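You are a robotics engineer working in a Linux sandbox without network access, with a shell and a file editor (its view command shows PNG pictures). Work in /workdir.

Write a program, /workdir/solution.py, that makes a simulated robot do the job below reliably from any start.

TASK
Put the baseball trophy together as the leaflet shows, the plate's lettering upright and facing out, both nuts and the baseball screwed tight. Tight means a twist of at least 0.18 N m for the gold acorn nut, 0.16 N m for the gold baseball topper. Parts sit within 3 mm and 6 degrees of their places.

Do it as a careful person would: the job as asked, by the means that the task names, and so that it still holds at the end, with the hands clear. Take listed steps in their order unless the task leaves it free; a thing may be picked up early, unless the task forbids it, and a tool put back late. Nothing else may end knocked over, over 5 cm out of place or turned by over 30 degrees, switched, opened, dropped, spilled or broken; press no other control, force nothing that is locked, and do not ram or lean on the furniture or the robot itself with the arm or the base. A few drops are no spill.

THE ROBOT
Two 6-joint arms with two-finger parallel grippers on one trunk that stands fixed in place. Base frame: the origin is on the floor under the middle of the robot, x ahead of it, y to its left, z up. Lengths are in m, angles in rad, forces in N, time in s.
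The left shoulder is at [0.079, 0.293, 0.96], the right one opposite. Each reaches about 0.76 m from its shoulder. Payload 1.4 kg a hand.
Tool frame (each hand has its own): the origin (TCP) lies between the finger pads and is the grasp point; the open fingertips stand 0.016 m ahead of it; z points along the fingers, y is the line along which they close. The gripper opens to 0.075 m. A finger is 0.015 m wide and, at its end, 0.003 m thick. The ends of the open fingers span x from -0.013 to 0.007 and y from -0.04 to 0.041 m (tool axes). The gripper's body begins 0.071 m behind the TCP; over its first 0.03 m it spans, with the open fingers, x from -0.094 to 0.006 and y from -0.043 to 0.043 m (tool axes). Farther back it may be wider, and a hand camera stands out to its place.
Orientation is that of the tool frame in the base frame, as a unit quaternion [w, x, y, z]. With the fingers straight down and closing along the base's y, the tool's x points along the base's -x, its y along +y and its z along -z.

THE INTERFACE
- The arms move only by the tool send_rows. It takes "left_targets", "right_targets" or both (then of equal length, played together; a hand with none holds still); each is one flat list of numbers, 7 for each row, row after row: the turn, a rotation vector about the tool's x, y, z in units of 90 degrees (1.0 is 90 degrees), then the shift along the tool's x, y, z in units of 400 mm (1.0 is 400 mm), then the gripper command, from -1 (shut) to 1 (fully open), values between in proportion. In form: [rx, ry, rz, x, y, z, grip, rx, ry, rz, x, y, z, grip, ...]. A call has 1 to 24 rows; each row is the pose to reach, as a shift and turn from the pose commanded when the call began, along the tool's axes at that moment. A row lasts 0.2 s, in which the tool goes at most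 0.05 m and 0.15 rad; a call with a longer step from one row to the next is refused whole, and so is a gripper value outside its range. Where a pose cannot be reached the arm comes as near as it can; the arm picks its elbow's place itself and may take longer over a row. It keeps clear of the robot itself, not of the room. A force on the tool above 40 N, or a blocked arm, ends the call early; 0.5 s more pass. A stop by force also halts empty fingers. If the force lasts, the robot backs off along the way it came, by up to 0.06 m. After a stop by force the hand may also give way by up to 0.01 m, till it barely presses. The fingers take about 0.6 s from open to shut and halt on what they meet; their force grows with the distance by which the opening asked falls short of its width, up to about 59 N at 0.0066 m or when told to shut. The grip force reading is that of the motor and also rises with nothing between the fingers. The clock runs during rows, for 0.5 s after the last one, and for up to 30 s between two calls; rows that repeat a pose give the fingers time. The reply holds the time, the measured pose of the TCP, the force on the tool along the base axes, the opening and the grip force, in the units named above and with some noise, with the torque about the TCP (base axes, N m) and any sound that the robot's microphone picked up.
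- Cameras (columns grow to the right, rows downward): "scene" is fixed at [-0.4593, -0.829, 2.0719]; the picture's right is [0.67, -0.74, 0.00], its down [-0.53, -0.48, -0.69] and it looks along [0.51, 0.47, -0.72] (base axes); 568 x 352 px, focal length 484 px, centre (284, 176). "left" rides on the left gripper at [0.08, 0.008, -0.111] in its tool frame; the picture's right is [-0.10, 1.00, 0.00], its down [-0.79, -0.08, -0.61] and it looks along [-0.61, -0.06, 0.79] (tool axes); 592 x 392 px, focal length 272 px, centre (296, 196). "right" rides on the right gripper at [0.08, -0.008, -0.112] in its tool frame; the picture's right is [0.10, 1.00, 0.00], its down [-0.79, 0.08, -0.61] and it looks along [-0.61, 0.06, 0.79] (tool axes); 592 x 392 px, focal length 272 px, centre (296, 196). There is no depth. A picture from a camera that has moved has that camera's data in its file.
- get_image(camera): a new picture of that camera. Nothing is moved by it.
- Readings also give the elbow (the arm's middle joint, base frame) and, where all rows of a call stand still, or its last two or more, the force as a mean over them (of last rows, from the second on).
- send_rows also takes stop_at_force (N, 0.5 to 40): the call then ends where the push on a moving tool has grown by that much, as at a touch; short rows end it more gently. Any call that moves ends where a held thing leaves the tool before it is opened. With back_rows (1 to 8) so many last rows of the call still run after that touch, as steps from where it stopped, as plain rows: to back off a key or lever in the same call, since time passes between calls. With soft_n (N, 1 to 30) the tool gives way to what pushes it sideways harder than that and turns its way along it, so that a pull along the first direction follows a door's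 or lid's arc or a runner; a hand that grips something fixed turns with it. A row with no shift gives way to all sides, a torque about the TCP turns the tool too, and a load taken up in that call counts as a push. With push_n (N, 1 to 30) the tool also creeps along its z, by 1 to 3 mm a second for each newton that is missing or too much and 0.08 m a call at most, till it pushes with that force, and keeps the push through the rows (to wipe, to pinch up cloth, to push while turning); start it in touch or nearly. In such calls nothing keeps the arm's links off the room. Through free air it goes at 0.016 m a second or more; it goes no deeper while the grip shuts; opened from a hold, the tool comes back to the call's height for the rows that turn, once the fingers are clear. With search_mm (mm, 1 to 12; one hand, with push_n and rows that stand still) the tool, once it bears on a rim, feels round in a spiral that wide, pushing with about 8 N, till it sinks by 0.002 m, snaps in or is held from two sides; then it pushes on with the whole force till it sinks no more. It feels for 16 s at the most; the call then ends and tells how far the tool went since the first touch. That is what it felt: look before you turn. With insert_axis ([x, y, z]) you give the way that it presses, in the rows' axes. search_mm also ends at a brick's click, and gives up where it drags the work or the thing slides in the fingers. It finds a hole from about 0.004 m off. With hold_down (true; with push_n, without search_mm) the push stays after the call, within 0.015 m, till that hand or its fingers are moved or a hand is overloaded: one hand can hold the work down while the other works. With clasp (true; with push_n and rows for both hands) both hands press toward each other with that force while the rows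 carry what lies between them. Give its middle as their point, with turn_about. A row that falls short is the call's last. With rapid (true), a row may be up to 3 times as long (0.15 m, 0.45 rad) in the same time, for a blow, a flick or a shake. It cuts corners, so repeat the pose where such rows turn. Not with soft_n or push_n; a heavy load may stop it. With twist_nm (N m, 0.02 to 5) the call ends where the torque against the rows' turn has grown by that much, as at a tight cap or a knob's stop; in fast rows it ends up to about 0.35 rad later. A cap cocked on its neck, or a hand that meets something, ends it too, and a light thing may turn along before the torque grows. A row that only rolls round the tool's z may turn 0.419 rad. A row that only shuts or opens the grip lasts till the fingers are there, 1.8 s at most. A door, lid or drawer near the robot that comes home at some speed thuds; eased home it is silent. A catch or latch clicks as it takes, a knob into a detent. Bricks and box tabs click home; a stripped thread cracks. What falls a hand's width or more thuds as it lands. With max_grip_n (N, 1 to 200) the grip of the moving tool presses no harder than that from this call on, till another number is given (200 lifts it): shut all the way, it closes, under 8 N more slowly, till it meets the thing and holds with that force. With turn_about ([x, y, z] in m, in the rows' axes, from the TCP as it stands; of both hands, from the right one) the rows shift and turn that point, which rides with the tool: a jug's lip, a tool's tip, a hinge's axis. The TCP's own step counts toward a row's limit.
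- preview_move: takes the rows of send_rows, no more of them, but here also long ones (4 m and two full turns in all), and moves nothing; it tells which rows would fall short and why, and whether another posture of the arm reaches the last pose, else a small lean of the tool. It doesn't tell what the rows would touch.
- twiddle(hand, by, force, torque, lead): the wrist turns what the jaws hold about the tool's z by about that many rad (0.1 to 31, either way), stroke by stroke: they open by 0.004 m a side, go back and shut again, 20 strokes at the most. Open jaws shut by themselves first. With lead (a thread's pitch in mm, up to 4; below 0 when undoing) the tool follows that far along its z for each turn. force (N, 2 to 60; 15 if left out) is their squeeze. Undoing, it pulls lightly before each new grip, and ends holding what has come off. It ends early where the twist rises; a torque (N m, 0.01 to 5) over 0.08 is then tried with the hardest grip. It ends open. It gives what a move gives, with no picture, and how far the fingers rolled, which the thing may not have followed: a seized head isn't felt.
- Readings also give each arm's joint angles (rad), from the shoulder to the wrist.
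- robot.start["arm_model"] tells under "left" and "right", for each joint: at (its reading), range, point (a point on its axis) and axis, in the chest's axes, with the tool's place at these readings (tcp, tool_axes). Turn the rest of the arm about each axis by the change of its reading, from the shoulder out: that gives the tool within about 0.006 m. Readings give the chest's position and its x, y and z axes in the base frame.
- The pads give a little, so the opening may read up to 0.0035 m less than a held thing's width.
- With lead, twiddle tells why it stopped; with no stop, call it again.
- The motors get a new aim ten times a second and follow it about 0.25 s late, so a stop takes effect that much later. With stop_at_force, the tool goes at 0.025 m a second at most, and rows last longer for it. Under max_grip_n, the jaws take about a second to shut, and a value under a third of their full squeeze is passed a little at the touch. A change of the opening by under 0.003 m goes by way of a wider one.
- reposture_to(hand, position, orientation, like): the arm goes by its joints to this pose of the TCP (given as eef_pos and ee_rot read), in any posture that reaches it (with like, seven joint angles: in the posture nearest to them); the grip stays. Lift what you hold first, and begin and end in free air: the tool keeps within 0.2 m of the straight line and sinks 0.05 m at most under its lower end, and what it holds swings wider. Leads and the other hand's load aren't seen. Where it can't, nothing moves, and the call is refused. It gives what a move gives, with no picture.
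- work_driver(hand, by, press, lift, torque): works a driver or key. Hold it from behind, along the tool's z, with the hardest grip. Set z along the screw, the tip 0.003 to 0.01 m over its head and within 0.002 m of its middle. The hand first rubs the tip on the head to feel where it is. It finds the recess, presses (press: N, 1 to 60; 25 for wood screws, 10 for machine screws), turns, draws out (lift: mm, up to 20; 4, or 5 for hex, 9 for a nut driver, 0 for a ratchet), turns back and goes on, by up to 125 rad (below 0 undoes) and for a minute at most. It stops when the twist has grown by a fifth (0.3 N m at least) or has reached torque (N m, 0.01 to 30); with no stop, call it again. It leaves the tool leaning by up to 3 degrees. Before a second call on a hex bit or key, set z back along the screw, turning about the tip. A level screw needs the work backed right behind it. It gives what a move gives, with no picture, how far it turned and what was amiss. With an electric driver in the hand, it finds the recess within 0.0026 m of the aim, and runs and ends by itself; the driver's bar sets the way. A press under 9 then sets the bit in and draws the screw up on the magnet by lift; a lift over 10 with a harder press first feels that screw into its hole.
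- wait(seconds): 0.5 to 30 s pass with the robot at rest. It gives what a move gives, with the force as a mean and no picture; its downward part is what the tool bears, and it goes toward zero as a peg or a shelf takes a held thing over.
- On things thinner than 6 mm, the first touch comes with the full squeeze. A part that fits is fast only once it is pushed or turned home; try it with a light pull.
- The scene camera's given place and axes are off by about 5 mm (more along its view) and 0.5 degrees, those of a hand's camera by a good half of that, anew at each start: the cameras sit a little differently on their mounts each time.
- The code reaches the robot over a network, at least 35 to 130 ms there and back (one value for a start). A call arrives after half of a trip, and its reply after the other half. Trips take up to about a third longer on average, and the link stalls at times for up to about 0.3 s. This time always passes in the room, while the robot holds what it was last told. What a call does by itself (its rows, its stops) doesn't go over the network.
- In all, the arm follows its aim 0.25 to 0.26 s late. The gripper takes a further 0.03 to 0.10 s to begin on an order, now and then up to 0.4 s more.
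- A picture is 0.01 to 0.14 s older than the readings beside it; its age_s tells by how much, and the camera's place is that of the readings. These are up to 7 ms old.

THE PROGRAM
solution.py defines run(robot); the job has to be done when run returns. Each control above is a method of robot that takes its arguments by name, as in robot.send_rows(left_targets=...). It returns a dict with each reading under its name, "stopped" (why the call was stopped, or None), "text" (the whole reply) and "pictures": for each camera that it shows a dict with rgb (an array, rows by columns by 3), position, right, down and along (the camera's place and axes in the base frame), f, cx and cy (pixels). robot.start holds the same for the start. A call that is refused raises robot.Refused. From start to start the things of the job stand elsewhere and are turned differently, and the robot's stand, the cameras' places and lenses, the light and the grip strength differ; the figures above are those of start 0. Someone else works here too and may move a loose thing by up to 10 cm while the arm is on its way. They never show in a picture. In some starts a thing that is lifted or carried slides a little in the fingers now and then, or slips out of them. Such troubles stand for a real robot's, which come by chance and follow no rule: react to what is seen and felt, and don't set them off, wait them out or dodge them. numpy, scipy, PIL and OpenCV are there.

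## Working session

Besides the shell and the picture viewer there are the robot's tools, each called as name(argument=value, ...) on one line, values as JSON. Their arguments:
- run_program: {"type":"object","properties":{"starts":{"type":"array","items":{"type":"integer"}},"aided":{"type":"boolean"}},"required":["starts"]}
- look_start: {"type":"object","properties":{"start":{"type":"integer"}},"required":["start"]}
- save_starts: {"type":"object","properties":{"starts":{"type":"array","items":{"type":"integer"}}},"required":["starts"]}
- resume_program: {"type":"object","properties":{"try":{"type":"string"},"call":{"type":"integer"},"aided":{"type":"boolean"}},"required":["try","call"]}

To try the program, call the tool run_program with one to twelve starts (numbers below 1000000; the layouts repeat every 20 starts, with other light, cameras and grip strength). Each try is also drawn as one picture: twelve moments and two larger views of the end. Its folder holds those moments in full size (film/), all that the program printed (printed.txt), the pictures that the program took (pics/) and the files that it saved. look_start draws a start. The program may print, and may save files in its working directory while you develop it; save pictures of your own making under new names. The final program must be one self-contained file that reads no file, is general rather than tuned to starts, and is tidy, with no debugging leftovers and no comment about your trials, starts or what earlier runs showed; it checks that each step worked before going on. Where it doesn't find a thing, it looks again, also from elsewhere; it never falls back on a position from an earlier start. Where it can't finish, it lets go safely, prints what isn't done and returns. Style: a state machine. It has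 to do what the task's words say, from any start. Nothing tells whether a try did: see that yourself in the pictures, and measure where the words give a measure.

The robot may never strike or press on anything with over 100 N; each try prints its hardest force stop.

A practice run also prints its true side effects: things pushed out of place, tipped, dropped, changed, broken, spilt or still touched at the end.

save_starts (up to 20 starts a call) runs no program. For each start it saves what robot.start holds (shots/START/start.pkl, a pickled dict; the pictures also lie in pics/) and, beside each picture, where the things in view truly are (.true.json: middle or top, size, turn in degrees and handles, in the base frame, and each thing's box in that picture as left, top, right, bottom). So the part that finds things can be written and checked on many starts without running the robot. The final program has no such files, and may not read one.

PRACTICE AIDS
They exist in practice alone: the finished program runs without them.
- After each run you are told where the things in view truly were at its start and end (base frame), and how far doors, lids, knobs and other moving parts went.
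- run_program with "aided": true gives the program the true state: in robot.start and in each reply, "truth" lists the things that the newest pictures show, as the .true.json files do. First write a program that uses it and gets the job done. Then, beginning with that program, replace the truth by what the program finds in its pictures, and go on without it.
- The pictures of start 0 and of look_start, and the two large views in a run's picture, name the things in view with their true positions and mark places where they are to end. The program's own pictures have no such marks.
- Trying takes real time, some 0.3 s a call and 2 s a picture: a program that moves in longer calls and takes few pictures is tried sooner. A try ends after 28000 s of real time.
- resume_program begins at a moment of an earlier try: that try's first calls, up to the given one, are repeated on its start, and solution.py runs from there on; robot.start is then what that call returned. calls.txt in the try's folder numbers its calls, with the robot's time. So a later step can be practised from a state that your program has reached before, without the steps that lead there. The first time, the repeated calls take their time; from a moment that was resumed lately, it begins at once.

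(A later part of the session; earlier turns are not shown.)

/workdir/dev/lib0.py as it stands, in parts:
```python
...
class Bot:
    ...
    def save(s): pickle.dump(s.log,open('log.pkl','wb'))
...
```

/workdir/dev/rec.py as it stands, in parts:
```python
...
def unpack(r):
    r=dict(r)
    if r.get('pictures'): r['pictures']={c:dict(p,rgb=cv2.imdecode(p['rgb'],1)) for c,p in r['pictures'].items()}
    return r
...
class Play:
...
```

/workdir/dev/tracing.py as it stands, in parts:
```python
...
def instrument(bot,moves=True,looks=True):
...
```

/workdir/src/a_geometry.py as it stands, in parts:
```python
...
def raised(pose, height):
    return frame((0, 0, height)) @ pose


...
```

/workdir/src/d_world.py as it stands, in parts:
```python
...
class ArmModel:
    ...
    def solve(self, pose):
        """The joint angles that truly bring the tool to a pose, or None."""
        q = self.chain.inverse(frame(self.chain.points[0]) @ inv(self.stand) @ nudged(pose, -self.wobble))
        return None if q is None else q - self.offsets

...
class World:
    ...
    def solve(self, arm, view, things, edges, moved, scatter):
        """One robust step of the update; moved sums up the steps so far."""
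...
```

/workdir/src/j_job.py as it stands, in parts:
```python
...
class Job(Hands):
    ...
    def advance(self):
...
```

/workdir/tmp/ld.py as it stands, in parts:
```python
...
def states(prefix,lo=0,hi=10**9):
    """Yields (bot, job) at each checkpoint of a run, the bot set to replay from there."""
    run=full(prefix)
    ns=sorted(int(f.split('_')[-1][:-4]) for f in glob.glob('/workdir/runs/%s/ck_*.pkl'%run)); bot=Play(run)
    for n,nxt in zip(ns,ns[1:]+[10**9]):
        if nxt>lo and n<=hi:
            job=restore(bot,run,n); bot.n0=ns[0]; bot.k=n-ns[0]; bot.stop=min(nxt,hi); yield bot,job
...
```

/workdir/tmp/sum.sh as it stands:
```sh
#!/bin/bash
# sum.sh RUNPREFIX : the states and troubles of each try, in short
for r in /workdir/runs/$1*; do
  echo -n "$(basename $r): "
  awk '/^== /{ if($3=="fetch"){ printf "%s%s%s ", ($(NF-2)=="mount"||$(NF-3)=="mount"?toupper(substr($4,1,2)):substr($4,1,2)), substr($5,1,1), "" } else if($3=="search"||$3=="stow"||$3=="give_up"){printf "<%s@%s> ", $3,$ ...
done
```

run_program(starts=[122,117,113,119], aided=true)

```text
start 122: the program ran to its end; ended at 1377 s after 664 calls; force stops 0; side effects: none; picture: runs/052_start122/film.png
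truly, at the start (base frame, m): lettered plate middle [0.395, 0.182, 0.744], turned -93.0 degrees; gold foot ring middle [0.55, 0.197, 0.728], turned 13.0 degrees; red column middle [0.609, 0.155, 0.762], turned 140.0 degrees; gold foot ring middle [0.544, -0.179, 0.728], turned 35.0 degrees; red column middle [0.411, -0.41, 0.762], turned 147.0 degrees; marble top slab middle [0.479, -0.308, 0.733], turned -47.0 degrees; gold acorn nut middle [0.41, 0.305, 0.74], turned -108.0 degrees; gold acorn nut middle [0.375, -0.146, 0.74], turned 104.0 degrees; gold baseball topper middle [0.418, 0.418, 0.763], turned -67.0 degrees; slotted block middle [0.395, 0.182, 0.726], turned -93.0 degrees; marble trophy base middle [0.504, -0.021, 0.796], turned -93.0 degrees
truly, at the end (base frame, m): lettered plate middle [0.316, -0.139, 0.766], turned -92.0 degrees; gold foot ring middle [0.354, -0.202, 0.752], turned -64.0 degrees; red column middle [0.355, -0.201, 0.802], turned 59.0 degrees; gold foot ring middle [0.358, -0.078, 0.752], turned -59.0 degrees; red column middle [0.357, -0.077, 0.802], turned 175.0 degrees; marble top slab middle [0.356, -0.139, 0.858], turned -92.0 degrees; gold acorn nut middle [0.354, -0.202, 0.877], turned 165.0 degrees; gold acorn nut middle [0.358, -0.078, 0.877], turned 93.0 degrees; gold baseball topper middle [0.356, -0.139, 0.9], turned -145.0 degrees; folded grey jeans middle [0.55, 0.749, 0.76], turned -92.0 degrees
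664 follow r err [-2.4 -2.3  5.4] [-1.  -0.5 -0.2] trim [0 0 0 0 0 0] F [-1.  3. -2.]
The trophy is together.

start 117: the program ran to its end; ended at 1419 s after 725 calls; force stops 1, the hardest at 40 N; side effects: none; picture: runs/052_start117/film.png
truly, at the start (base frame, m): lettered plate middle [0.446, -0.048, 0.744], turned -63.0 degrees; gold foot ring middle [0.558, -0.02, 0.728], turned 47.0 degrees; red column middle [0.522, 0.107, 0.762], turned -49.0 degrees; gold foot ring middle [0.527, -0.403, 0.728], turned 62.0 degrees; red column middle [0.615, -0.46, 0.762], turned 98.0 degrees; marble top slab middle [0.416, -0.479, 0.733], turned 51.0 degrees; gold acorn nut middle [0.491, 0.052, 0.74], turned 115.0 degrees; gold acorn nut middle [0.709, -0.659, 0.74], turned 83.0 degrees; gold baseball topper middle [0.41, -0.182, 0.763], turned 134.0 degrees; slotted block middle [0.446, -0.048, 0.726], turned -63.0 degrees; marble trophy base middle [0.575, -0.233, 0.796], turned -93.0 degrees
truly, at the end (base frame, m): lettered plate middle [0.369, -0.243, 0.766], turned -93.0 degrees; gold foot ring middle [0.405, -0.307, 0.752], turned -1.0 degrees; red column middle [0.405, -0.307, 0.802], turned -78.0 degrees; gold foot ring middle [0.413, -0.183, 0.752], turned 11.0 degrees; red column middle [0.412, -0.183, 0.802], turned 108.0 degrees; marble top slab middle [0.409, -0.246, 0.858], turned 87.0 degrees; gold acorn nut middle [0.413, -0.184, 0.877], turned 45.0 degrees; gold acorn nut middle [0.406, -0.307, 0.877], turned 51.0 degrees; gold baseball topper middle [0.409, -0.246, 0.9], turned 117.0 degrees; marble trophy base middle [0.399, -0.245, 0.796], turned -93.0 degrees; folded grey jeans middle [0.621, 0.537, 0.76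], turned -92.0 degrees
725 follow r err [-0.5 -0.   1.5] [-0.5  0.1 -0.1] trim [0 0 0 0 0 0] F [ 2. -2.  2.]
The trophy is together.

start 113: the program ran to its end; ended at 1455 s after 733 calls; force stops 0; side effects: none; picture: runs/052_start113/film.png
truly, at the start (base frame, m): lettered plate middle [0.43, 0.02, 0.744], turned -124.0 degrees; gold foot ring middle [0.554, 0.126, 0.728], turned 21.0 degrees; red column middle [0.736, 0.123, 0.762], turned 53.0 degrees; gold foot ring middle [0.561, -0.292, 0.728], turned 52.0 degrees; red column middle [0.358, -0.255, 0.762], turned 61.0 degrees; marble top slab middle [0.494, -0.359, 0.733], turned -58.0 degrees; gold acorn nut middle [0.513, 0.066, 0.74], turned -63.0 degrees; gold acorn nut middle [0.644, -0.325, 0.74], turned 10.0 degrees; gold baseball topper middle [0.486, 0.313, 0.763], turned 172.0 degrees; slotted block middle [0.43, 0.02, 0.726], turned -124.0 degrees; marble trophy base middle [0.575, -0.092, 0.796], turned -93.0 degrees
truly, at the end (base frame, m): lettered plate middle [0.349, -0.179, 0.766], turned -95.0 degrees; gold foot ring middle [0.394, -0.122, 0.752], turned 138.0 degrees; red column middle [0.394, -0.12, 0.802], turned 55.0 degrees; marble top slab middle [0.388, -0.182, 0.858], turned -95.0 degrees; gold acorn nut middle [0.394, -0.121, 0.877], turned -92.0 degrees; gold baseball topper middle [0.388, -0.182, 0.9], turned 91.0 degrees; marble trophy base middle [0.379, -0.182, 0.796], turned -95.0 degrees
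733 follow r err [-1.3 -1.8 -2.4] [ 0.3  0.4 -0.2] trim [0 0 0 0 0 0] F [-3.  4. -3.]
The trophy is together.

start 119: the program ran to its end; ended at 1325 s after 638 calls; force stops 0; side effects: none; picture: runs/052_start119/film.png
truly, at the start (base frame, m): lettered plate middle [0.428, 0.035, 0.744], turned -111.0 degrees; gold foot ring middle [0.525, 0.085, 0.728], turned 28.0 degrees; red column middle [0.373, -0.11, 0.762], turned 147.0 degrees; gold foot ring middle [0.458, -0.289, 0.728], turned 49.0 degrees; red column middle [0.642, -0.384, 0.762], turned 17.0 degrees; marble top slab middle [0.573, -0.432, 0.733], turned -42.0 degrees; gold acorn nut middle [0.62, 0.078, 0.74], turned 96.0 degrees; gold acorn nut middle [0.457, -0.448, 0.74], turned 152.0 degrees; gold baseball topper middle [0.556, 0.167, 0.763], turned -32.0 degrees; slotted block middle [0.428, 0.035, 0.726], turned -111.0 degrees; marble trophy base middle [0.539, -0.127, 0.796], turned -93.0 degrees
truly, at the end (base frame, m): lettered plate middle [0.33, -0.162, 0.766], turned -92.0 degrees; gold foot ring middle [0.368, -0.225, 0.752], turned -19.0 degrees; red column middle [0.373, -0.101, 0.802], turned 114.0 degrees; gold foot ring middle [0.372, -0.101, 0.752], turned 61.0 degrees; red column middle [0.367, -0.225, 0.802], turned 13.0 degrees; marble top slab middle [0.371, -0.163, 0.858], turned 88.0 degrees; gold acorn nut middle [0.368, -0.225, 0.877], turned -71.0 degrees; gold acorn nut middle [0.373, -0.101, 0.877], turned 152.0 degrees; gold baseball topper middle [0.371, -0.163, 0.9], turned -94.0 degrees; folded grey jeans middle [0.586, 0.643, 0.76], turned -92.0 degrees
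638 follow r err [-1.8 -0.6 -0.3] [ 0.5 -0.2 -0. ] trim [0 0 0 0 0 0] F [ 3. -2.  2.]
The trophy is together.
```

```bash
cd /workdir; bash tmp/sum.sh 052; for s in 117 113 119 122; do echo "--- $s"; grep -n -B7 -A6 '^  !' runs/052_start$s/trace.txt | cut -c1-260; done
```

```text
052_start113: cor bar PLr RIr rir RIr COr col COr SLr nur NUr nur NUr tol tor TOr 
052_start117: tor bar PLr RIr rir RIr cor COr col COr slr slr <search@325> slr 
    !!341: the right arm was held up
    <search@344> SLr NUr 
    !!372: the nut is not where it should be
    
    !!375: the right arm was held up
    <search@378> nur NUr nur NUr TOr 
052_start119: cor bar PLl rir rir RIr cor cor COr SLr nur nul NUr tor TOr 
052_start122: nur bal PLl RIr ril RIr COr col COr SLr NUr nul NUr tol TOr 
--- 117
360-335 look r sl0.81 nu0.94 
361-337 settle r err [-0.2 -0.2  1. ] [-0.3  0.2 -0. ] trim [-2  1 -4  4 -1  1] F [ 2. -0.  1.]
362-338 follow r err [-0.6  0.4  1.2] [-0.3  0.2  0.1] trim [-2  1 -4  4 -1  1] F [1. 0. 2.]
363-339 grip gap 4.8 56.9
364-340 follow r err [-0.1  2.  -4.4] [0.  0.4 0.2] trim [  0 -22 -13 -26   1   1] F [-1.  1. -5.]
365-341 look r sl0.75 nu0.98 | held [12.1  0.1 27.5] [ 1.   0.8 96.8]
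366-== 341 ferry
367:  ! 342 send_rows stopped in row 14 (right hand): the held thing left the tool; the commanded pose is now the measured one {}
368-Trouble: the right arm was held up
369-== 343 recover
370-   over slab [  44.6 -267.8  -81. ] lean 3.3
371-344 grip gap 30.2 0.1
372-== 344 search
373-345 look r nu0.97 sl0.81 
--
403-   over slab [-0.3  0.1 -0.8] lean 1.6
404-== 372 choose
405-== 372 fetch nut right [0.49 0.06] tilt 0 mount [ 0.41 -0.18]
406-374 follow r err [3.8 4.1 2.6] [ 0.9 -1.1  0.3] trim [0 0 0 0 0 0] F [-9. -7.  0.]
407-375 look r ba0.00 bl0.00 pl0.00 co0.00 nu0.00 nu0.00 
408-Trouble: the nut is not where it should be
409-== 375 recover
410:  ! 376 send_rows stopped in row 3 (right hand): the force on the tool passed its limit at 40 N (the readings are from after the stop); the commanded pose is now the measured one {}
411-Trouble: the right arm was held up
412-== 377 recover
413-378 grip gap 74.7 0.1
414-== 378 search
415-379 look r bl0.00 nu1.00 
416-381 follow r err [-1.1  0.9  1. ] [ 0.2 -0.1  0.1] trim [0 0 0 0 0 0] F [2. 1. 1.]
--
553-492 grip gap 50.4 0.1
554-   over nut [-0.5  0.7  1.5] lean 0.5
555-494 follow r err [-0.4  1.1 -0.2] [ 0.5  0.  -0.2] trim [0 0 0 0 0 0] F [3. 2. 1.]
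556-   swing 2.05 M -0.02
557-495 look r ba0.30 bl0.97 ri0.77 sl1.00 nu0.87 
558-496 grip gap 25.1 57.0
559-   over nut [-0.5  0.7  1.8] lean 0.5
560:  ! 498 send_rows stopped in row 10 (right hand): the torque grew by the amount asked; the commanded pose is now the measured one {}
561-500 follow r err [ 0.8  0.4 -1.1] [-0.3 -0.4  1.5] trim [0 0 0 0 0 0] F [ 1. -0. -0.]
562-   swing -1.18 M 0.28
563-501 follow r err [ 1.6  0.3 -1. ] [-0.2 -0.4  1.9] trim [0 0 0 0 0 0] F [4. 1. 0.]
564-   swing -1.22 M 0.29
565-502 follow r err [ 1.5  0.2 -1. ] [-0.2 -0.5  1.9] trim [0 0 0 0 0 0] F [5. 3. 0.]
566-   swing -1.26 M 0.37
--
714-618 grip gap 50.2 0.1
715-   over nut [-0.   0.2  2.5] lean 0.4
716-620 follow r err [ 0.2  0.  -0.1] [ 0.5  0.  -0.1] trim [0 0 0 0 0 0] F [6. 1. 1.]
717-   swing 2.05 M -0.06
718-621 look r ba0.65 bl0.96 co0.18 ri0.61 nu0.85 
719-622 grip gap 25.1 56.7
720-   over nut [0.  0.2 2.5] lean 0.4
721:  ! 624 send_rows stopped in row 6 (right hand): the torque grew by the amount asked; the commanded pose is now the measured one {}
722-626 follow r err [ 1.2  0.4 -0.6] [-0.  -0.2  1.9] trim [0 0 0 0 0 0] F [3. 0. 0.]
723-   swing -0.86 M 0.31
724-627 follow r err [ 1.1  0.4 -0.7] [-0.1 -0.4  2.4] trim [0 0 0 0 0 0] F [ 6.  1. -0.]
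725-   swing -0.90 M 0.35
726-628 follow r err [ 1.   0.3 -0.7] [-0.2 -0.4  2.3] trim [0 0 0 0 0 0] F [ 4.  0. -0.]
727-   swing -0.94 M 0.40
--
821-699 grip gap 75.0 0.0
822-   over topper [-0.6  0.7 -0.7] lean 0.3
823-701 follow r err [-0.5  0.6  0.1] [ 0.4  0.3 -0.2] trim [0 0 0 0 0 0] F [3. 2. 1.]
824-   swing 2.05 M 0.01
825-702 look r ba0.75 bl1.00 to0.58 nu0.63 sl0.97 
826-703 grip gap 52.3 56.6
827-   over topper [-0.6  0.8 -0.9] lean 0.3
828:  ! 704 send_rows stopped in row 11 (right hand): the torque grew by the amount asked; the commanded pose is now the measured one {}
829-706 follow r err [0.7 1.1 0.1] [ 0.2 -0.1  1.1] trim [0 0 0 0 0 0] F [-3. -1.  0.]
830-   swing 1.04 M 0.18
831-707 follow r err [ 0.5  1.1 -0.5] [-0.  -0.1  1.3] trim [0 0 0 0 0 0] F [-4. -1. -0.]
832-   swing 1.00 M 0.24
833-708 follow r err [ 0.8  1.1 -0.5] [-0.2 -0.   1.4] trim [0 0 0 0 0 0] F [-5.  0.  0.]
834-   swing 0.96 M 0.28
--- 113
521-468 grip gap 50.3 0.0
522-   over nut [-0.2  0.3  0.8] lean 1.2
523-470 follow r err [-0.6  1.8 -0.6] [0.4 0.3 0. ] trim [0 0 0 0 0 0] F [3. 3. 0.]
524-   swing 2.05 M -0.03
525-471 look r ba0.32 bl0.92 co0.46 ri0.76 nu0.67 sl0.96 
526-472 grip gap 25.6 49.2
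527-   over nut [-0.2  0.3  1. ] lean 1.2
528:  ! 474 send_rows stopped in row 10 (right hand): the torque grew by the amount asked; the commanded pose is now the measured one {}
529-476 follow r err [ 0.5  0.7 -1.8] [-0.1 -0.5  1.8] trim [0 0 0 0 0 0] F [-3. -1. -0.]
530-   swing -1.20 M 0.30
531-477 follow r err [ 1.4  0.8 -1.4] [ 0.1 -0.7  2.2] trim [0 0 0 0 0 0] F [ 4.  2. -1.]
532-   swing -1.24 M 0.32
533-478 follow r err [ 1.4  0.9 -1.5] [-0.  -0.9  2.1] trim [0 0 0 0 0 0] F [ 4.  2. -0.]
534-   swing -1.28 M 0.37
--
676-588 grip gap 49.9 0.0
677-   over nut [ 0.2 -0.5  0.5] lean 0.6
678-590 follow r err [-0.3  1.8 -0.4] [ 0.3  0.3 -0.4] trim [0 0 0 0 0 0] F [3. 2. 0.]
679-   swing 2.05 M 0.00
680-591 look r ba0.72 bl0.98 co0.36 nu0.67 ri0.69 to0.95 sl0.91 
681-592 grip gap 25.6 50.2
682-   over nut [ 0.2 -0.5  0.6] lean 0.6
683:  ! 594 send_rows stopped in row 9 (right hand): the torque grew by the amount asked; the commanded pose is now the measured one {}
684-596 follow r err [ 1.4 -0.2 -0.7] [-0.4 -0.7  1.9] trim [0 0 0 0 0 0] F [-1.  1. -0.]
685-   swing -1.10 M 0.26
686-597 follow r err [ 1.5 -0.3 -0.7] [-0.4 -0.6  2.6] trim [0 0 0 0 0 0] F [ 4.  0. -0.]
687-   swing -1.14 M 0.34
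688-598 follow r err [ 1.  -0.2 -0.5] [-0.4 -0.8  2.1] trim [0 0 0 0 0 0] F [5. 0. 0.]
689-   swing -1.18 M 0.37
--
825-709 grip gap 74.9 0.1
826-   over topper [-0.4  0.9 -1.7] lean 0.2
827-711 follow r err [-0.7  0.9  0.1] [ 0.3  0.1 -0.3] trim [0 0 0 0 0 0] F [2. 1. 1.]
828-   swing 2.05 M -0.04
829-712 look r ba0.73 bl0.94 nu0.80 ri0.75 to0.53 sl0.95 
830-713 grip gap 52.4 49.8
831-   over topper [-0.4  0.9 -1.9] lean 0.2
832:  ! 714 send_rows stopped in row 14 (right hand): the torque grew by the amount asked; the commanded pose is now the measured one {}
833-716 follow r err [ 1.6  1.  -0.4] [-0.1 -0.2  1.1] trim [0 0 0 0 0 0] F [-5. -2. -0.]
834-   swing 0.76 M 0.22
835-717 follow r err [ 1.3  1.  -0.5] [ 0.1 -0.2  1.6] trim [0 0 0 0 0 0] F [-4. -0.  1.]
836-   swing 0.72 M 0.25
837-718 follow r err [ 1.   1.1 -0.3] [ 0.  -0.4  1.7] trim [0 0 0 0 0 0] F [-4. -1. -0.]
838-   swing 0.68 M 0.26
--- 119
434-386 grip gap 50.2 0.0
435-   over nut [-0.3  0.5  0.2] lean 1.3
436-388 follow r err [-2.3  1.6  0.1] [0.3 0.3 0.1] trim [0 0 0 0 0 0] F [ 3.  2. -0.]
437-   swing 2.05 M -0.03
438-389 look r ba0.36 bl0.96 co0.45 ri0.58 ri0.47 sl0.94 nu0.62 
439-390 grip gap 26.0 51.2
440-   over nut [-0.3  0.5 -0.2] lean 1.1
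441:  ! 392 send_rows stopped in row 10 (right hand): the torque grew by the amount asked; the commanded pose is now the measured one {}
442-394 follow r err [ 1.8 -2.3  0.3] [-0.3 -0.8  1.5] trim [0 0 0 0 0 0] F [5. 0. 1.]
443-   swing -1.22 M 0.27
444-395 follow r err [ 1.7 -2.2  0.3] [-0.5 -0.7  2.3] trim [0 0 0 0 0 0] F [5. 0. 1.]
445-   swing -1.26 M 0.33
446-396 follow r err [ 1.6 -2.3  0.3] [-0.5 -0.7  2.4] trim [0 0 0 0 0 0] F [ 5. -0.  1.]
447-   swing -1.30 M 0.37
--
593-513 grip gap 50.1 0.1
594-   over nut [0.  0.  1.1] lean 0.8
595-515 follow r err [-0.4  1.3 -0.7] [ 0.5  0.2 -0.3] trim [0 0 0 0 0 0] F [3. 3. 1.]
596-   swing 2.05 M -0.05
597-516 look r ba0.51 bl0.93 ri0.44 nu0.67 sl0.94 
598-517 grip gap 25.3 51.4
599-   over nut [0.  0.  0.8] lean 0.9
600:  ! 519 send_rows stopped in row 9 (right hand): the torque grew by the amount asked; the commanded pose is now the measured one {}
601-521 follow r err [ 0.8 -2.9 -0.8] [-0.3 -0.3  1.7] trim [0 0 0 0 0 0] F [ 2. -2. -2.]
602-   swing -1.12 M 0.17
603-522 follow r err [ 0.6 -2.9 -0.8] [-0.4 -0.5  1.9] trim [0 0 0 0 0 0] F [4. 0. 0.]
604-   swing -1.16 M 0.39
605-523 follow r err [ 0.2 -2.7 -0.8] [-0.4 -0.6  2.1] trim [0 0 0 0 0 0] F [ 4. -1. -0.]
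606-   swing -1.20 M 0.36
--
721-612 grip gap 75.2 0.0
722-   over topper [-0.4  0.7  0.6] lean 0.7
723-614 follow r err [-1.4  2.2 -0.9] [0.5 0.3 0.1] trim [0 0 0 0 0 0] F [-1.  1. -0.]
724-   swing 2.05 M -0.01
725-615 look r ba0.62 bl0.97 ri0.78 to0.41 nu0.75 sl0.94 nu0.63 
726-616 grip gap 52.3 51.5
727-   over topper [-0.5  0.7  0.7] lean 0.7
728:  ! 617 send_rows stopped in row 15 (right hand): the torque grew by the amount asked; the commanded pose is now the measured one {}
729-619 follow r err [-0.6  0.8 -1.1] [0.  0.1 1.2] trim [0 0 0 0 0 0] F [-4. -1. -0.]
730-   swing 0.65 M 0.24
731-620 follow r err [-0.5  1.  -1.2] [-0.   0.   1.4] trim [0 0 0 0 0 0] F [-6. -1.  0.]
732-   swing 0.61 M 0.27
733-621 follow r err [-0.5  0.9 -1.2] [-0.1  0.1  1.4] trim [0 0 0 0 0 0] F [-5. -1. -0.]
734-   swing 0.57 M 0.30
--- 122
433-405 grip gap 49.9 0.0
434-   over nut [-0.5  0.8  0.6] lean 0.4
435-407 follow r err [ 0.3 -1.   0. ] [ 0.3  0.2 -0.1] trim [0 0 0 0 0 0] F [ 2.  3. -0.]
436-   swing 2.05 M -0.04
437-408 look r ba0.32 bl0.95 ri0.69 ri0.49 sl0.83 co0.45 nu0.78 
438-409 grip gap 25.7 54.2
439-   over nut [-0.5  0.8  0.5] lean 0.3
440:  ! 411 send_rows stopped in row 13 (right hand): the torque grew by the amount asked; the commanded pose is now the measured one {}
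441-413 follow r err [-3.4  0.4 -1.2] [0.6 0.7 1.6] trim [0 0 0 0 0 0] F [-3. -1.  0.]
442-   swing -1.51 M 0.20
443-414 follow r err [-3.2  0.8 -1.2] [0.6 0.6 2.3] trim [0 0 0 0 0 0] F [ 2.  1. -0.]
444-   swing -1.55 M 0.29
445-415 follow r err [-3.6  1.5 -1.2] [0.5 0.5 2.4] trim [0 0 0 0 0 0] F [2. 1. 0.]
446-   swing -1.59 M 0.33
--
590-532 grip gap 50.2 0.0
591-   over nut [-0.7  0.4  1. ] lean 1.0
592-534 follow r err [-1.   0.5 -0.6] [ 0.6 -0.  -0.1] trim [0 0 0 0 0 0] F [ 1.  2. -1.]
593-   swing 2.05 M -0.02
594-535 look r ba0.39 bl0.95 nu0.67 ri0.56 sl0.86 nu0.68 
595-536 grip gap 25.3 54.1
596-   over nut [-0.6  0.3  0.7] lean 1.1
597:  ! 538 send_rows stopped in row 10 (right hand): the torque grew by the amount asked; the commanded pose is now the measured one {}
598-540 follow r err [-1.  -1.7 -0.7] [-0.2  0.1  1.9] trim [0 0 0 0 0 0] F [-0. -3. -0.]
599-   swing -1.22 M 0.20
600-541 follow r err [-0.7 -2.  -0.5] [-0.2  0.3  2.2] trim [0 0 0 0 0 0] F [ 2.  0. -1.]
601-   swing -1.26 M 0.31
602-542 follow r err [-2.1 -1.7 -0.6] [-0.3  0.3  2.6] trim [0 0 0 0 0 0] F [ 2. -0. -1.]
603-   swing -1.30 M 0.28
--
722-637 grip gap 75.1 0.2
723-   over topper [0.1 1.  0.4] lean 0.7
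724-639 follow r err [-0.8  1.4 -0.2] [ 0.5  0.3 -0.2] trim [0 0 0 0 0 0] F [-1.  0. -2.]
725-   swing 2.05 M -0.06
726-640 look r ba0.31 bl0.92 ri0.85 nu0.77 to0.58 ri0.44 sl0.90 nu0.82 
727-641 grip gap 52.4 54.0
728-   over topper [0.1 1.  0.4] lean 0.7
729:  ! 642 send_rows stopped in row 12 (right hand): the torque grew by the amount asked; the commanded pose is now the measured one {}
730-644 follow r err [-0.9 -0.1  0. ] [-0.1 -0.   0.7] trim [0 0 0 0 0 0] F [-5. -2.  0.]
731-   swing 0.89 M 0.21
732-645 follow r err [-0.8 -0.3  0.1] [-0.2  0.2  1.2] trim [0 0 0 0 0 0] F [-6. -2.  0.]
733-   swing 0.85 M 0.23
734-646 follow r err [-0.7 -0.4  0. ] [-0.3  0.4  1.5] trim [0 0 0 0 0 0] F [-5. -3.  0.]
735-   swing 0.81 M 0.31
```

```bash
cd /workdir; sed -n 385,430p runs/052_start117/trace.txt | cut -c1-220; ls runs/052_start117 runs/052_start117/pics | grep -v ck_ | tr '\n' ' ' | cut -c1-1500; cat > tmp/t62.py <<'E'
from ld import *
b=Play('052_start117')
ims=[]
for n in range(366,386):
    name,a,r=b.log[n]; r=unpack(r)
    print(n,name,r.get('right_eef_pos'),r.get('right_force'),r.get('right_joint angles'),r.get('left_eef_pos'),r.get('right_elbow'),len(a.get('right_targets',[]))//7,len(a.get('left_targets',[]))//7)
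    if name=='get_image': ims.append(list(r['pictures'].values())[0]['rgb'])
print(b.log[376][2]['text'])
ims=ims[:4]
Image.fromarray(np.vstack([np.hstack(ims[:2]),np.hstack(ims[2:4])])).save('/workdir/tmp/v.png')
E
cd tmp; python t62.py
```

```text
== 356 mount
358 follow r err [1.9 2.9 2.2] [ 0.4 -0.6  0.2] trim [  0 -18  -9   4   7  -1] F [-0. -1. -1.]
359 look r ba0.92 bl0.97 co0.86 co0.54 ri0.94 nu0.95 ri0.88 sl1.00 | held [-0.1  0.  28.6] [-0.2 -0.6 85.5]
362 settle r err [1.8 0.9 1. ] [-0.1 -0.2  0.2] trim [ -5 -14  -5  10   0  -1] F [-0. -0. -1.]
363 look r ba0.94 bl0.97 pl0.97 co0.86 co0.52 ri0.84 nu0.97 ri0.85 sl1.00 | held [-0.   0.  28.7] [-0.1 -0.  86.7]
365 settle r err [ 0.6 -0.4 -0.6] [ 0.1 -0.  -0. ] trim [ -4  -9 -12  15  -1  -4] F [ 0.  0. -1.]
366 look r ba0.92 bl0.94 pl0.97 co0.82 co0.53 ri0.88 nu0.97 ri0.85 sl0.99 | held [-0.   0.  28.7] [ 0.1  0.  86.5]
   over slab [ 0.2 -0.4 31.5] lean 0.1
367 follow r err [ 1.1  0.2 -0.1] [0.  0.1 0. ] trim [ -4  -9 -12  15  -1  -4] F [ 0.  0. -1.]
368 look r ba0.93 bl0.97 pl0.97 co0.81 co0.46 ri0.85 nu1.00 ri0.77 sl0.99 | held [-0.   0.  28.6] [ 0.6  0.3 86.5]
   over slab [ 0.7 -0.2 18.6] lean 0.6
   over slab [ 0.7 -0.2 18.6] lean 0.6
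369 follow r err [ 0.6 -0.2  2.2] [ 0.1 -0.1 -0. ] trim [ -4  -9 -12  15  -1  -4] F [2. 0. 3.]
== 369 release
370 grip gap 29.4 0.1
371 follow r err [-0.9  1.5 -2. ] [-0.1  0.2  0. ] trim [0 0 0 0 0 0] F [-1. -0. -1.]
== 371 confirm
372 look r ba0.94 bl0.99 pl0.97 ri0.96 nu0.97 ri0.89 sl1.00 
   over slab [-0.3  0.1 -0.8] lean 1.6
== 372 choose
== 372 fetch nut right [0.49 0.06] tilt 0 mount [ 0.41 -0.18]
374 follow r err [3.8 4.1 2.6] [ 0.9 -1.1  0.3] trim [0 0 0 0 0 0] F [-9. -7.  0.]
375 look r ba0.00 bl0.00 pl0.00 co0.00 nu0.00 nu0.00 
Trouble: the nut is not where it should be
== 375 recover
  ! 376 send_rows stopped in row 3 (right hand): the force on the tool passed its limit at 40 N (the readings are from after the stop); the commanded pose is now the measured one {}
Trouble: the right arm was held up
== 377 recover
378 grip gap 74.7 0.1
== 378 search
379 look r bl0.00 nu1.00 
381 follow r err [-1.1  0.9  1. ] [ 0.2 -0.1  0.1] trim [0 0 0 0 0 0] F [2. 1. 1.]
382 look r ba0.95 bl0.60 pl0.85 co0.93 co0.62 ri0.90 ri0.79 sl1.00 nu0.94 
== 382 choose
== 382 fetch nut right [0.49 0.06] tilt 25 ferry [ 0.44 -0.42]
384 follow r err [ -7.1  -2.4 -16.3] [-1.3  1.5 -0.2] trim [0 0 0 0 0 0] F [ 5.  4. -1.]
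385 look r nu0.90 
386 follow r err [-2.2  2.5  1.7] [-0.1 -0.  -0.2] trim [0 0 0 0 0 0] F [ 0. -0.  1.]
387 look r nu0.87 
388 settle r err [ 0.6 -0.6  0.1] [-0.1 -0.3 -0.2] trim [0 0 0 0 0 0] F [ 1. -0.  1.]
389 follow r err [-2.  -0.6 -1.3] [-0.4  0.1 -0.1] trim [0 0 0 0 0 0] F [ 0. -1.  1.]
390 grip gap 25.4 57.0
391 follow r err [-2.8 -1.3 -5.4] [-0.6  0.1 -0.1] trim [0 0 0 0 0 0] F [-0. -1. -2.]
392 look r nu0.94 | held [ 2.2  0.  16.2] [-0.2  0.1  0.1]
== 392 ferry
394 follow r err [-4.2 -2.3 -0.6] [-0.5  0.6  0.1] trim [0 0 0 0 0 0] F [ 0. -0.  2.]
runs/052_start117: calls.txt film film.png log.pkl pics printed.txt solution.py trace.txt  runs/052_start117/pics: 000_left.json 000_left.png 000_right.json 000_right.png 000_scene.json 000_scene.png 006_right.json 006_right.png 009_right.json 009_right.png 011_right.json 011_right.png 014_right.json 014_right.png 016_right.json 016_right.png 022_left.json 022_left.png 024_left.json 024_left.png 027_left.json 027_left.png 029_left.json 029_left.png 032_left.json 032_left.png 039_right.json 039_right.png 041_right.json 041_right.png 050_right.json 050_right.png 054_right.json 054_right.png 060_right.json 060_right.png 064_right.json 064_right.png 066_right.json 066_right.png 075_right.json 075_right.png 078_right.json 078_right.png 080_right.json 080_right.png 082_right.json 082_right.png 085_right.json 085_right.png 087_right.json 087_right.png 092_right.json 092_right.png 096_right.json 096_right.png 098_right.json 098_right.png 103_right.json 103_right.png 105_right.json 105_right.png 109_right.json 109_right.png 114_right.json 114_right.png 118_right.json 118_right.png 123_right.json 123_right.png 125_right.json 125_right.png 128_right.json 128_right.png 131_right.json 131_right.png 133_right.json 133_right.png 137_right.json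 137_right.png 140_right.json 140_right.png 142_right.json 142_right.png 147_right.json 147_right.png 149_right.json 149_right.png 151_right.json 151_right.png 154_right.json 154_right.png 156_right.json 156_right.png 158_right.json 158_right.png 161_r
366 get_image None None None None None 0 0
367 send_rows [0.4092, -0.2424, 0.8951] [0.5, 0.2, -0.6] [0.148, 0.431, 0.0, 1.627, 0.993, 1.592, 0.197] [0.2535, 0.5089, 1.0038] [0.1891, -0.2778, 1.2024] 5 0
368 get_image None None None None None 0 0
369 send_rows [0.4086, -0.2427, 0.8756] [2.0, 0.5, 2.7] [0.148, 0.449, 0.0, 1.682, 0.918, 1.592, 0.197] [0.2535, 0.5089, 1.0038] [0.1927, -0.2803, 1.1991] 4 0
370 send_rows [0.4085, -0.2426, 0.8754] [2.0, -0.4, 1.2] [0.148, 0.449, 0.0, 1.682, 0.918, 1.592, 0.197] [0.2535, 0.5089, 1.0038] [0.1927, -0.2803, 1.1991] 3 0
371 send_rows [0.408, -0.2414, 0.9139] [-1.2, -0.4, -1.0] [0.152, 0.412, 0.0, 1.578, 1.061, 1.592, 0.201] [0.2535, 0.5089, 1.0038] [0.1844, -0.282, 1.1999] 5 0
372 get_image None None None None None 0 0
373 send_rows [0.4706, 0.0566, 0.8589] [-10.0, -8.1, -1.5] [0.641, 1.084, 0.0, 0.672, 1.295, 1.578, 1.929] [0.2535, 0.509, 1.0038] [0.2653, -0.1486, 1.0851] 24 0
374 send_rows [0.4902, 0.0733, 0.8011] [-8.6, -7.1, 0.2] [0.644, 1.295, 0.0, 0.49, 1.246, 1.576, 1.932] [0.2535, 0.5089, 1.0038] [0.2783, -0.1352, 1.0304] 5 0
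375 get_image None None None None None 0 0
376 send_rows [0.4807, 0.0659, 0.7654] [8.0, 5.4, -1.3] [0.644, 1.333, 0.0, 0.545, 1.213, 1.576, 1.939] [0.2535, 0.5089, 1.0038] [0.2808, -0.1355, 1.0203] 3 0
377 reposture_to [0.4809, 0.0652, 0.7608] [6.2, 4.8, -1.2] [0.642, 1.342, 0.0, 0.545, 1.206, 1.574, 1.939] [0.2535, 0.5089, 1.0038] [0.2832, -0.135, 1.019] 0 0
378 send_rows [0.4821, 0.0667, 0.7634] [5.9, 3.5, 0.1] [0.642, 1.34, 0.0, 0.541, 1.204, 1.576, 1.939] [0.2535, 0.5089, 1.0038] [0.2832, -0.135, 1.019] 3 0
379 get_image None None None None None 0 0
380 send_rows [0.402, -0.2101, 0.949] [4.8, 2.1, 0.9] [0.187, 0.281, 0.0, 1.616, 1.047, 1.538, 0.457] [0.2535, 0.5089, 1.0038] [0.1535, -0.2826, 1.212] 24 0
381 send_rows [0.351, -0.3198, 0.9329] [1.9, 0.9, 0.9] [-0.049, -0.01, 0.0, 2.014, 0.857, 1.522, -0.323] [0.2535, 0.5089, 1.0038] [0.0769, -0.3017, 1.2236] 12 0
382 get_image None None None None None 0 0
383 send_rows [0.4807, 0.0713, 0.8027] [7.0, 5.5, -2.2] [0.724, 1.016, 0.0, 1.049, 0.595, 1.559, -0.054] [0.2535, 0.5089, 1.0038] [0.2434, -0.1354, 1.0994] 24 0
384 send_rows [0.4775, 0.0692, 0.7865] [5.4, 4.5, -0.9] [0.726, 1.014, 0.0, 1.122, 0.517, 1.56, -0.054] [0.2535, 0.5089, 1.0038] [0.2433, -0.1375, 1.0984] 3 0
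385 get_image None None None None None 0 0
time_s: 590.8
left_eef_pos: [0.2535, 0.5089, 1.0038]
left_ee_rot: [0.063, -0.361, 0.93, 0.036]
left_force: [0.0, 0.2, 0.2]
left_mean force: [0.17, 0.09, 0.13]
left_moment: [-0.03, -0.03, -0.01]
left_finger_gap: 0.0536
left_gripper_force: 0.1
left_joint angles: [-0.805, 0.086, 0.0, 1.627, 1.286, 1.585, -0.066]
left_elbow: [0.0899, 0.3301, 1.222]
right_eef_pos: [0.4807, 0.0659, 0.7654]
right_ee_rot: [0.009, 0.603, 0.797, 0.023]
right_force: [8.0, 5.4, -1.3]
right_mean force: [-20.55, -15.96, -1.37]
right_moment: [-0.04, 0.01, 0.0]
right_finger_gap: 0.0697
right_gripper_force: 0.0
right_joint angles: [0.644, 1.333, 0.0, 0.545, 1.213, 1.576, 1.939]
right_elbow: [0.2808, -0.1355, 1.0203]
right joints allow a turn about the tool's z of: [0.0, 0.0]
chest position: [-0.0001, -0.0, 0.9601]
chest axes: [[1.0, 0.0, 0.0], [0.0, 1.0, 0.0], [0.0, 0.0, 1.0]]
stops so far: 1, the hardest at 40 N
stopped in row 3 (right hand): the force on the tool passed its limit at 40 N (the readings are from after the stop); the commanded pose is now the measured one
```

View /workdir/tmp/v.png

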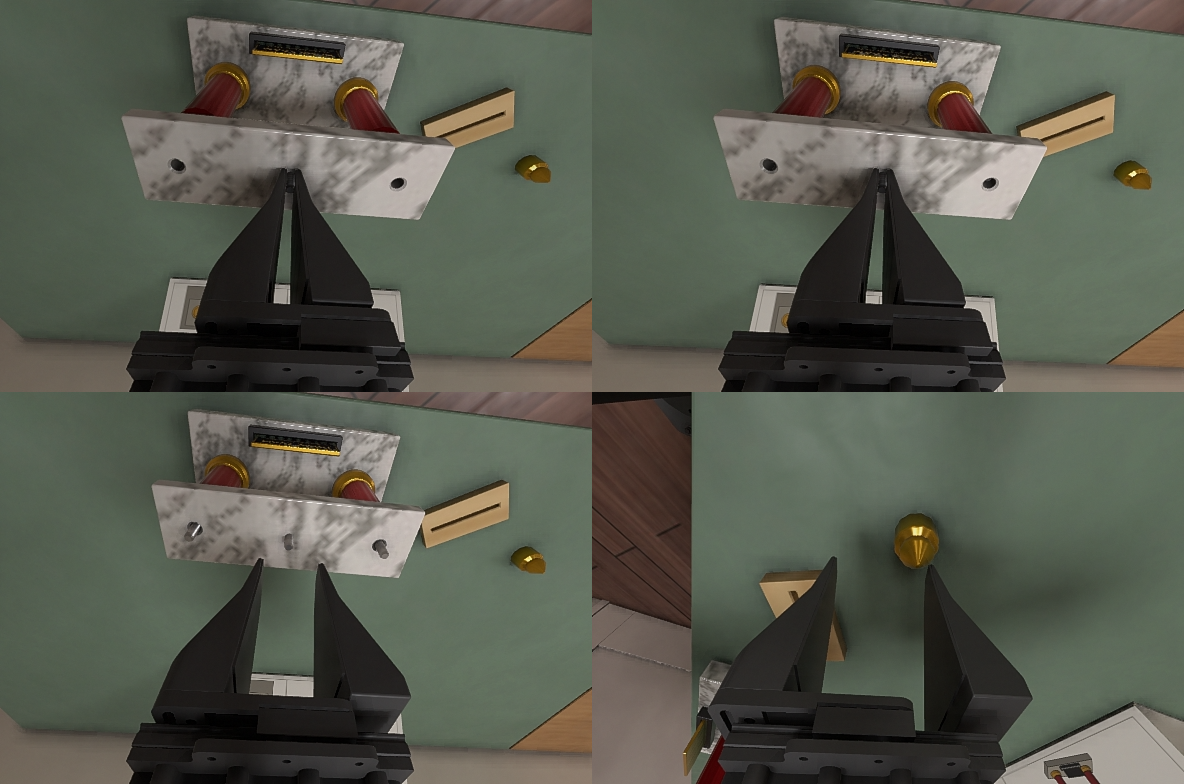

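```bash
cd /workdir/tmp; cat > t63.py <<'E'
from ld import *
b=Play('052_start117')
for n in (373,374,376):
    print(n,np.round(np.reshape(b.log[n][1]['right_targets'],(-1,7))[-5:],3)); print({k:v for k,v in b.log[n][2].items() if k in('time_s','right_mean force','right_moment','stopped')})
p=unpack(b.log[375][2]); print({k:v for k,v in p.items() if k not in('pictures','truth','text')}); print({k:v for k,v in p['pictures']['right'].items() if k!='rgb'})
print([(t['name'],t.get('centre')) for t in p['truth']])
os.makedirs('ov',exist_ok=True); os.chdir('ov')
for bot,job in states('052_start117',372,375):
    instrument(bot); print(job.state.__name__,job.plan.cost,job.plan.arm.solve(job.plan.tool),job.plan.arm.solve(raised(job.plan.tool,BACK_OFF)))
    try:
        while job.state: job.advance()
    except End as e: print(e)
    a=job.arms[0]; print(a.q,a.aim,a.goal)
    break
E
python t63.py; ls ov; sed -n 1,198p ../src/g_sight.py
```

```text
373 [[ 0.    0.04  0.79 -0.05  0.7   0.03  0.33]
 [ 0.    0.04  0.79 -0.05  0.7   0.03  0.33]
 [-0.01  0.04  0.79 -0.07  0.72  0.08  0.33]
 [-0.01  0.04  0.79 -0.09  0.74  0.13  0.33]
 [-0.01  0.04  0.79 -0.1   0.75  0.18  0.33]]
{'stopped': None, 'time_s': 587.2, 'right_moment': [0.0, -0.03, 0.03]}
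374 [[0.   0.   0.   0.01 0.01 0.05 0.33]
 [0.   0.   0.   0.01 0.02 0.11 0.33]
 [0.   0.   0.   0.02 0.03 0.16 0.33]
 [0.   0.   0.   0.02 0.03 0.16 0.33]
 [0.   0.   0.   0.02 0.03 0.16 0.33]]
{'stopped': None, 'time_s': 588.8, 'right_mean force': [-7.69, -6.12, 0.55], 'right_moment': [0.03, -0.07, 0.01]}
376 [[0.   0.   0.   0.   0.   0.   0.86]
 [0.   0.   0.   0.   0.   0.   0.86]
 [0.   0.   0.   0.   0.   0.   0.86]]
{'stopped': 'stopped in row 3 (right hand): the force on the tool passed its limit at 40 N (the readings are from after the stop); the commanded pose is now the measured one', 'time_s': 590.8, 'right_mean force': [-20.55, -15.96, -1.37], 'right_moment': [-0.04, 0.01, 0.0]}
{'stopped': None, 'taken': ''}
{'position': array([0.45, 0.14, 0.91]), 'right': array([0.92, 0.37, 0.11]), 'down': array([ 0.24, -0.77,  0.59]), 'along': array([ 0.3 , -0.52, -0.8 ]), 'f': 271.9, 'cx': 296.0, 'cy': 196.0, 'age_s': 0.034}
[('lettered plate', [0.367, -0.244, 0.766]), ('gold foot ring', [0.403, -0.309, 0.752]), ('red column', [0.403, -0.309, 0.802]), ('gold foot ring', [0.411, -0.185, 0.752]), ('red column', [0.411, -0.184, 0.802]), ('marble top slab', [0.408, -0.247, 0.858]), ('gold acorn nut', [0.488, 0.051, 0.74]), ('gold acorn nut', [0.555, -0.724, 0.74]), ('gold baseball topper', [0.358, -0.644, 0.763]), ('slotted block', [0.44, -0.051, 0.726]), ('marble trophy base', [0.398, -0.246, 0.796]), ('folded grey jeans', [0.621, 0.537, 0.76])]
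fetch 2.072095004071449 [0.64 1.33 0.62 1.1  1.58 1.94] [0.64 1.3  0.49 1.27 1.58 1.94]
374 follow r err [3.8 4.1 2.6] [ 0.9 -1.1  0.3] trim [0 0 0 0 0 0] F [-9. -7.  0.]
375 look r ba0.00 bl0.00 pl0.00 co0.00 nu0.00 nu0.00 
Trouble: the nut is not where it should be
end of log
[0.64 1.29 0.51 1.24 1.58 1.93] [0.65 1.31 0.48 1.26 1.57 1.94] [0.64 1.3  0.49 1.27 1.58 1.94]
ov_375.jpg
ov_45.jpg
ov_47.jpg
ov_52.jpg
trace.txt
from f_plan import *
# ------------------------------------------------------------------ looking

CELL = 0.01
GRID = np.stack(np.meshgrid(np.arange(0.1, 1, CELL), np.arange(-0.9, 0.9, CELL), TOP, indexing='ij'), -1)[:, :, 0]
IN_BLOCK = frame((0, 0, 4 * MM))
SEATED = np.array([0.4 * MM] * 3 + [0.5 * DEG] * 3)
PUT_DOWN = STANDING * [0.1, 0.1, 1, 1, 1, 0.2]


class Sight(World):
    """Keeps the world up to date from the pictures, and finds what is missing in it."""

    def __init__(self, arms):
        super().__init__(arms)
        self.votes = np.zeros(GRID.shape[:2])  # above zero where the table top has been seen
        self.unseen = np.ones(GRID.shape[:2])  # where a missing thing may be
        self.tuned, self.fingers_seen = set(), {arm: 0 for arm in arms}
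        self.view, self.hand, self.shares = None, [], {}  # of the last picture

    def all(self, kind):
        return [thing for thing in self.things if thing.kind == kind]

    def one(self, kind):
        if not self.all(kind):
            raise Trouble(f'the {kind} is not where it was')
        return self.all(kind)[0]

    def missing(self):
        return [kind for kind, count in COUNTS.items() if len(self.all(kind)) < count]

    def stack(self, thing):
        """A thing with all that it carries."""
        return [thing] + [other for other in self.things if other.parent is thing]

    def loose(self):
        return [thing for thing in self.things if thing.parent is None and thing.kind not in ('base', 'block')]

    def doubts(self):
        return [thing for thing in self.things if thing.doubted and thing.parent is None]

    def forget(self, thing):
        self.things = [other for other in self.things if other not in self.stack(thing)]
        self.unseen += 0.2 + np.exp(-(norm(GRID[..., :2] - thing.place()[:2]) / 0.15) ** 2)

    def leads(self):
        """Points worth looking at: things in doubt, or else table within reach that has not shown bare of late."""
        if self.doubts():
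            return Room(self.doubts()).points
        reach = np.min([norm(GRID[..., :2] - arm.chain.shoulder) for arm in self.arms], 0)
        taken = cKDTree(Room(self.things).points[:, :2]).query(GRID[..., :2])[0] < 0.012
        weights = ((self.unseen * (self.table() > CELL) * ~taken + 1e-6) * (reach < 0.8)).ravel()
        return CHANCE.choice(GRID.reshape(-1, 3), 300, p=weights / weights.sum())

    def look(self, arm):
        """Takes a picture and brings the world up to date with it."""
        self.view, self.hand = View(arm.picture()), arm.hand()
        self.age(arm)
        for thing in self.things:
            if thing.parent is None:
                self.loosen(thing.slot, STANDING * [0.003, 0.003, 0, 0, 0, 0.003])
        if self.fingers_seen[arm] < 4 and arm.gap > 0.07:
            self.fingers_seen[arm] += np.count_nonzero([*self.fit(arm, self.view, self.hand, self.hand).values()]) == 2
        self.shares = self.fit(arm, self.view, self.things + self.hand, self.things, rough=arm not in self.tuned)
        if self.shares.get(arm.held, 1) < 0.55:
            self.jostle(arm.held, 3 * MM, 6 * DEG)
            self.refit(arm, arm.held)
        if any(self.shares.get(base, 0) > 0.5 for base in self.all('base')):
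            self.tuned.add(arm)
        if arm in self.tuned:
            self.chart()
            for thing in [thing for thing in self.shares if thing.parent is None]:
                faint = self.share(thing) < (0.5 if thing.kind in ROUND else 0.3)
                thing.doubted = faint or thing.doubted and not self.sees(thing)
                if thing.doubted and thing.kind == 'base':
                    self.trace(arm, thing)
                elif thing.doubted and self.vacant(thing):
                    self.forget(thing)
        if arm in self.tuned or not self.all('base'):
            self.discover(arm)

    def refit(self, arm, thing):
        self.shares.update(dict.fromkeys(self.stack(thing), 0))
        self.shares.update(self.fit(arm, self.view, self.things + self.hand, self.stack(thing)))

    def slant(self, seat):
        """How far behind its place the last picture shows the top edge of the plate; None if it cannot tell."""
        view, shifts = self.view, np.arange(-9, 11, 0.5) * MM
        edges = list(itertools.product(np.linspace(-0.03, 0.03, 25), shifts, [0.0385]))
        pixels, depth = view.project(apply(seat, edges))
        nearest, _, colour = view.cast([thing for thing in self.things + self.hand if thing.kind != 'plate'], pixels)
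        shown = (view.within(pixels) & (nearest > depth) & (colour != GOLD)).reshape(25, -1).all(1)
        eye = apply(inv(seat), view.pose[:3, 3])
        if shown.sum() < 8 or eye[1] > -0.14 * eye[2] or not self.sees(self.one('base')):
            return None
        strip = cv2.remap(view.image, pixels.reshape(25, -1, 2).astype(np.float32), None, cv2.INTER_LINEAR)
        yellow = strip[shown].mean(0) @ (0, 1, -1)
        # Seen from the front, the gold ends at the edge's rear side.
        return shifts[yellow > 0.3 * yellow.max()].max() - 1.5 * MM if yellow.max() > 12 else None

    def share(self, thing):
        """How much of its outline, or of that of a part on it, the last picture has where expected."""
        return max(self.shares.get(one, 0) for one in self.stack(thing))

    def sees(self, thing):
        """Tells if the last picture shows a thing where it should be, by its outline or else by its colour."""
        if thing not in self.things:
            return False
        if thing.kind == 'base':  # a round part on it does not tell how it is turned
            return any(self.shares.get(one, 0) > 0.3 for one in self.stack(thing) if one.kind not in ROUND)
        enough = 0.65 if thing.kind == 'plate' else 0.87
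        return self.share(thing) > 0.3 or self.view.presence(thing, self.things + self.hand) > enough

    def vacant(self, thing):
        """Tells if the picture shows the bare table where a thing should be."""
        shown = (self.view.mask(thing.pieces, thing.pose()) > 0) & ~self.view.cover(self.hand)
        return shown.any() and self.view.maps[TABLE][shown].mean() > 0.6

    def chart(self):
        """Notes where the last picture shows the bare table; from low down, its edge would pass for the top."""
        view = self.view
        pixels, depth = view.project(GRID)
        hidden = view.cover(self.things + self.hand)[view.cells(pixels)]
        shown = view.within(pixels) & (depth > 0) & (depth < 0.8) & ~hidden
        bare = view.read(view.maps, TABLE, pixels) > 0.8
        self.unseen[shown] *= np.where(bare, 0.01, 0.8)[shown]
        if view.pose[2, 3] > TOP + 0.2:
            self.votes[shown] += np.where(bare, 1, -1.5)[shown]

    def trace(self, arm, base):
        """Looks for the base, with all that is on it, round about where it was."""
        view, stack, pose = self.view, self.stack(base), base.pose()
        edges = view.outline(stack)
        edges = rows_of(edges, np.flatnonzero(edges['colour'] != STEEL)[::len(edges['pixel']) // 120 + 1])
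        if len(edges['pixel']) < 60 or not view.within(view.project(apply(pose, base.pieces[0].corners))[0]).all():
            return
        points = np.array([apply(inv(pose) @ stack[i].pose(), at) for i, at in zip(edges['thing'], edges['point'])])
        steps = np.arange(-30, 31) * 0.004
        shifts, tries = np.array(list(itertools.product(steps, steps, [0]))), []
        for turn in np.arange(-8, 9) * 4 * DEG:
            scores = view.agreement(edges, view.project(apply(pose @ spin(turn), points) + shifts[:, None])[0], 4, 5)
            tries.append((scores.max(), frame(shifts[scores.argmax()]) @ pose @ spin(turn)))
        score, found = max(tries, key=lambda one: one[0])
        if score > max(0.5, view.agreement(edges, edges['pixel'], 4, 5) + 0.15):
            self.put(base, found, None, PUT_DOWN)
            self.refit(arm, base)
            base.doubted = not self.sees(base)

    def discover(self, arm):
        """Adds missing things, and moves those that show up in a new place."""
        view = self.view
        for colour in (STONE, WOOD, RED, GOLD):
            lost, kinds = self.doubts(), [kind for kind in COUNTS if SHAPES[kind][0].colour == colour]
            if not set(kinds) & {*self.missing(), *(thing.kind for thing in lost)}:
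                continue
            sure = [thing for thing in self.things if thing not in lost and thing.parent not in lost]
            known = view.cover(sure)
            free = ~known & ~view.cover(self.hand) & (view.over_table | (colour != STONE))
            for blob in view.blobs(colour, free, known):
                open_ = free & (view.maps[GOLD] + view.maps[DARK] < 0.5) | (blob > 0) if colour == WOOD else free
                match = max((view.match(blob, open_, kind, np.eye(4)) for kind in kinds), key=lambda one: one.score)
                if match.score < 0.7 or not match.plain or not (arm in self.tuned or match.kind == 'base'):
                    continue
                if Room(sure).gap([(match.kind, match.pose)]) < -0.003:
                    continue
                stale = [thing for thing in self.all(match.kind) if thing in lost and thing.doubted]
                if stale:
                    self.admit(arm, min(stale, key=lambda thing: norm(thing.place() - match.pose[:3, 3])), match.pose)
                elif match.kind in self.missing():
                    self.admit(arm, Thing(match.kind), match.pose)

    def admit(self, arm, thing, pose):
        """Puts a thing at a pose where a patch suggests it, if its outline bears that out."""
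        view, things, former = self.view, list(self.things), thing.local
        if thing.kind == 'base':
            pose = max(pose, pose @ spin(np.pi), key=lambda one: view.share(DARK, thing.pieces[1], one))
            if view.share(DARK, thing.pieces[1], pose) < 0.3:
                return
        if thing.kind == 'block' and pose[0, 1] < 0:
            pose = pose @ spin(np.pi)
        for other in self.loose():
            if other.doubted and other is not thing and Room([other]).gap([(thing.kind, pose)]) < 0:
                self.forget(other)
        self.put(thing, pose, None, STANDING)
        if thing.kind == 'block' and not self.all('plate'):
            self.put(Thing('plate'), pose @ IN_BLOCK, thing, SEATED)
        self.refit(arm, thing)
        if self.shares[thing] < (0.6 if thing.kind in ROUND else 0.4):
            self.things, thing.doubted = things, True
            thing.local, self.shares[thing] = pose if former is None else former, 0
        elif thing.kind == 'base':
            self.tuned.add(arm)

    def table(self):
        """For each cell, how far it is from the table's rim."""
        solid = cv2.morphologyEx(np.pad(self.votes > 0, 30).astype(np.uint8), cv2.MORPH_OPEN, np.ones((3, 3)))
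        solid = cv2.morphologyEx(solid, cv2.MORPH_CLOSE, np.ones((27, 27)))
        return cv2.distanceTransform(solid, cv2.DIST_L2, 5)[30:-30, 30:-30] * CELL - CELL / 2
```

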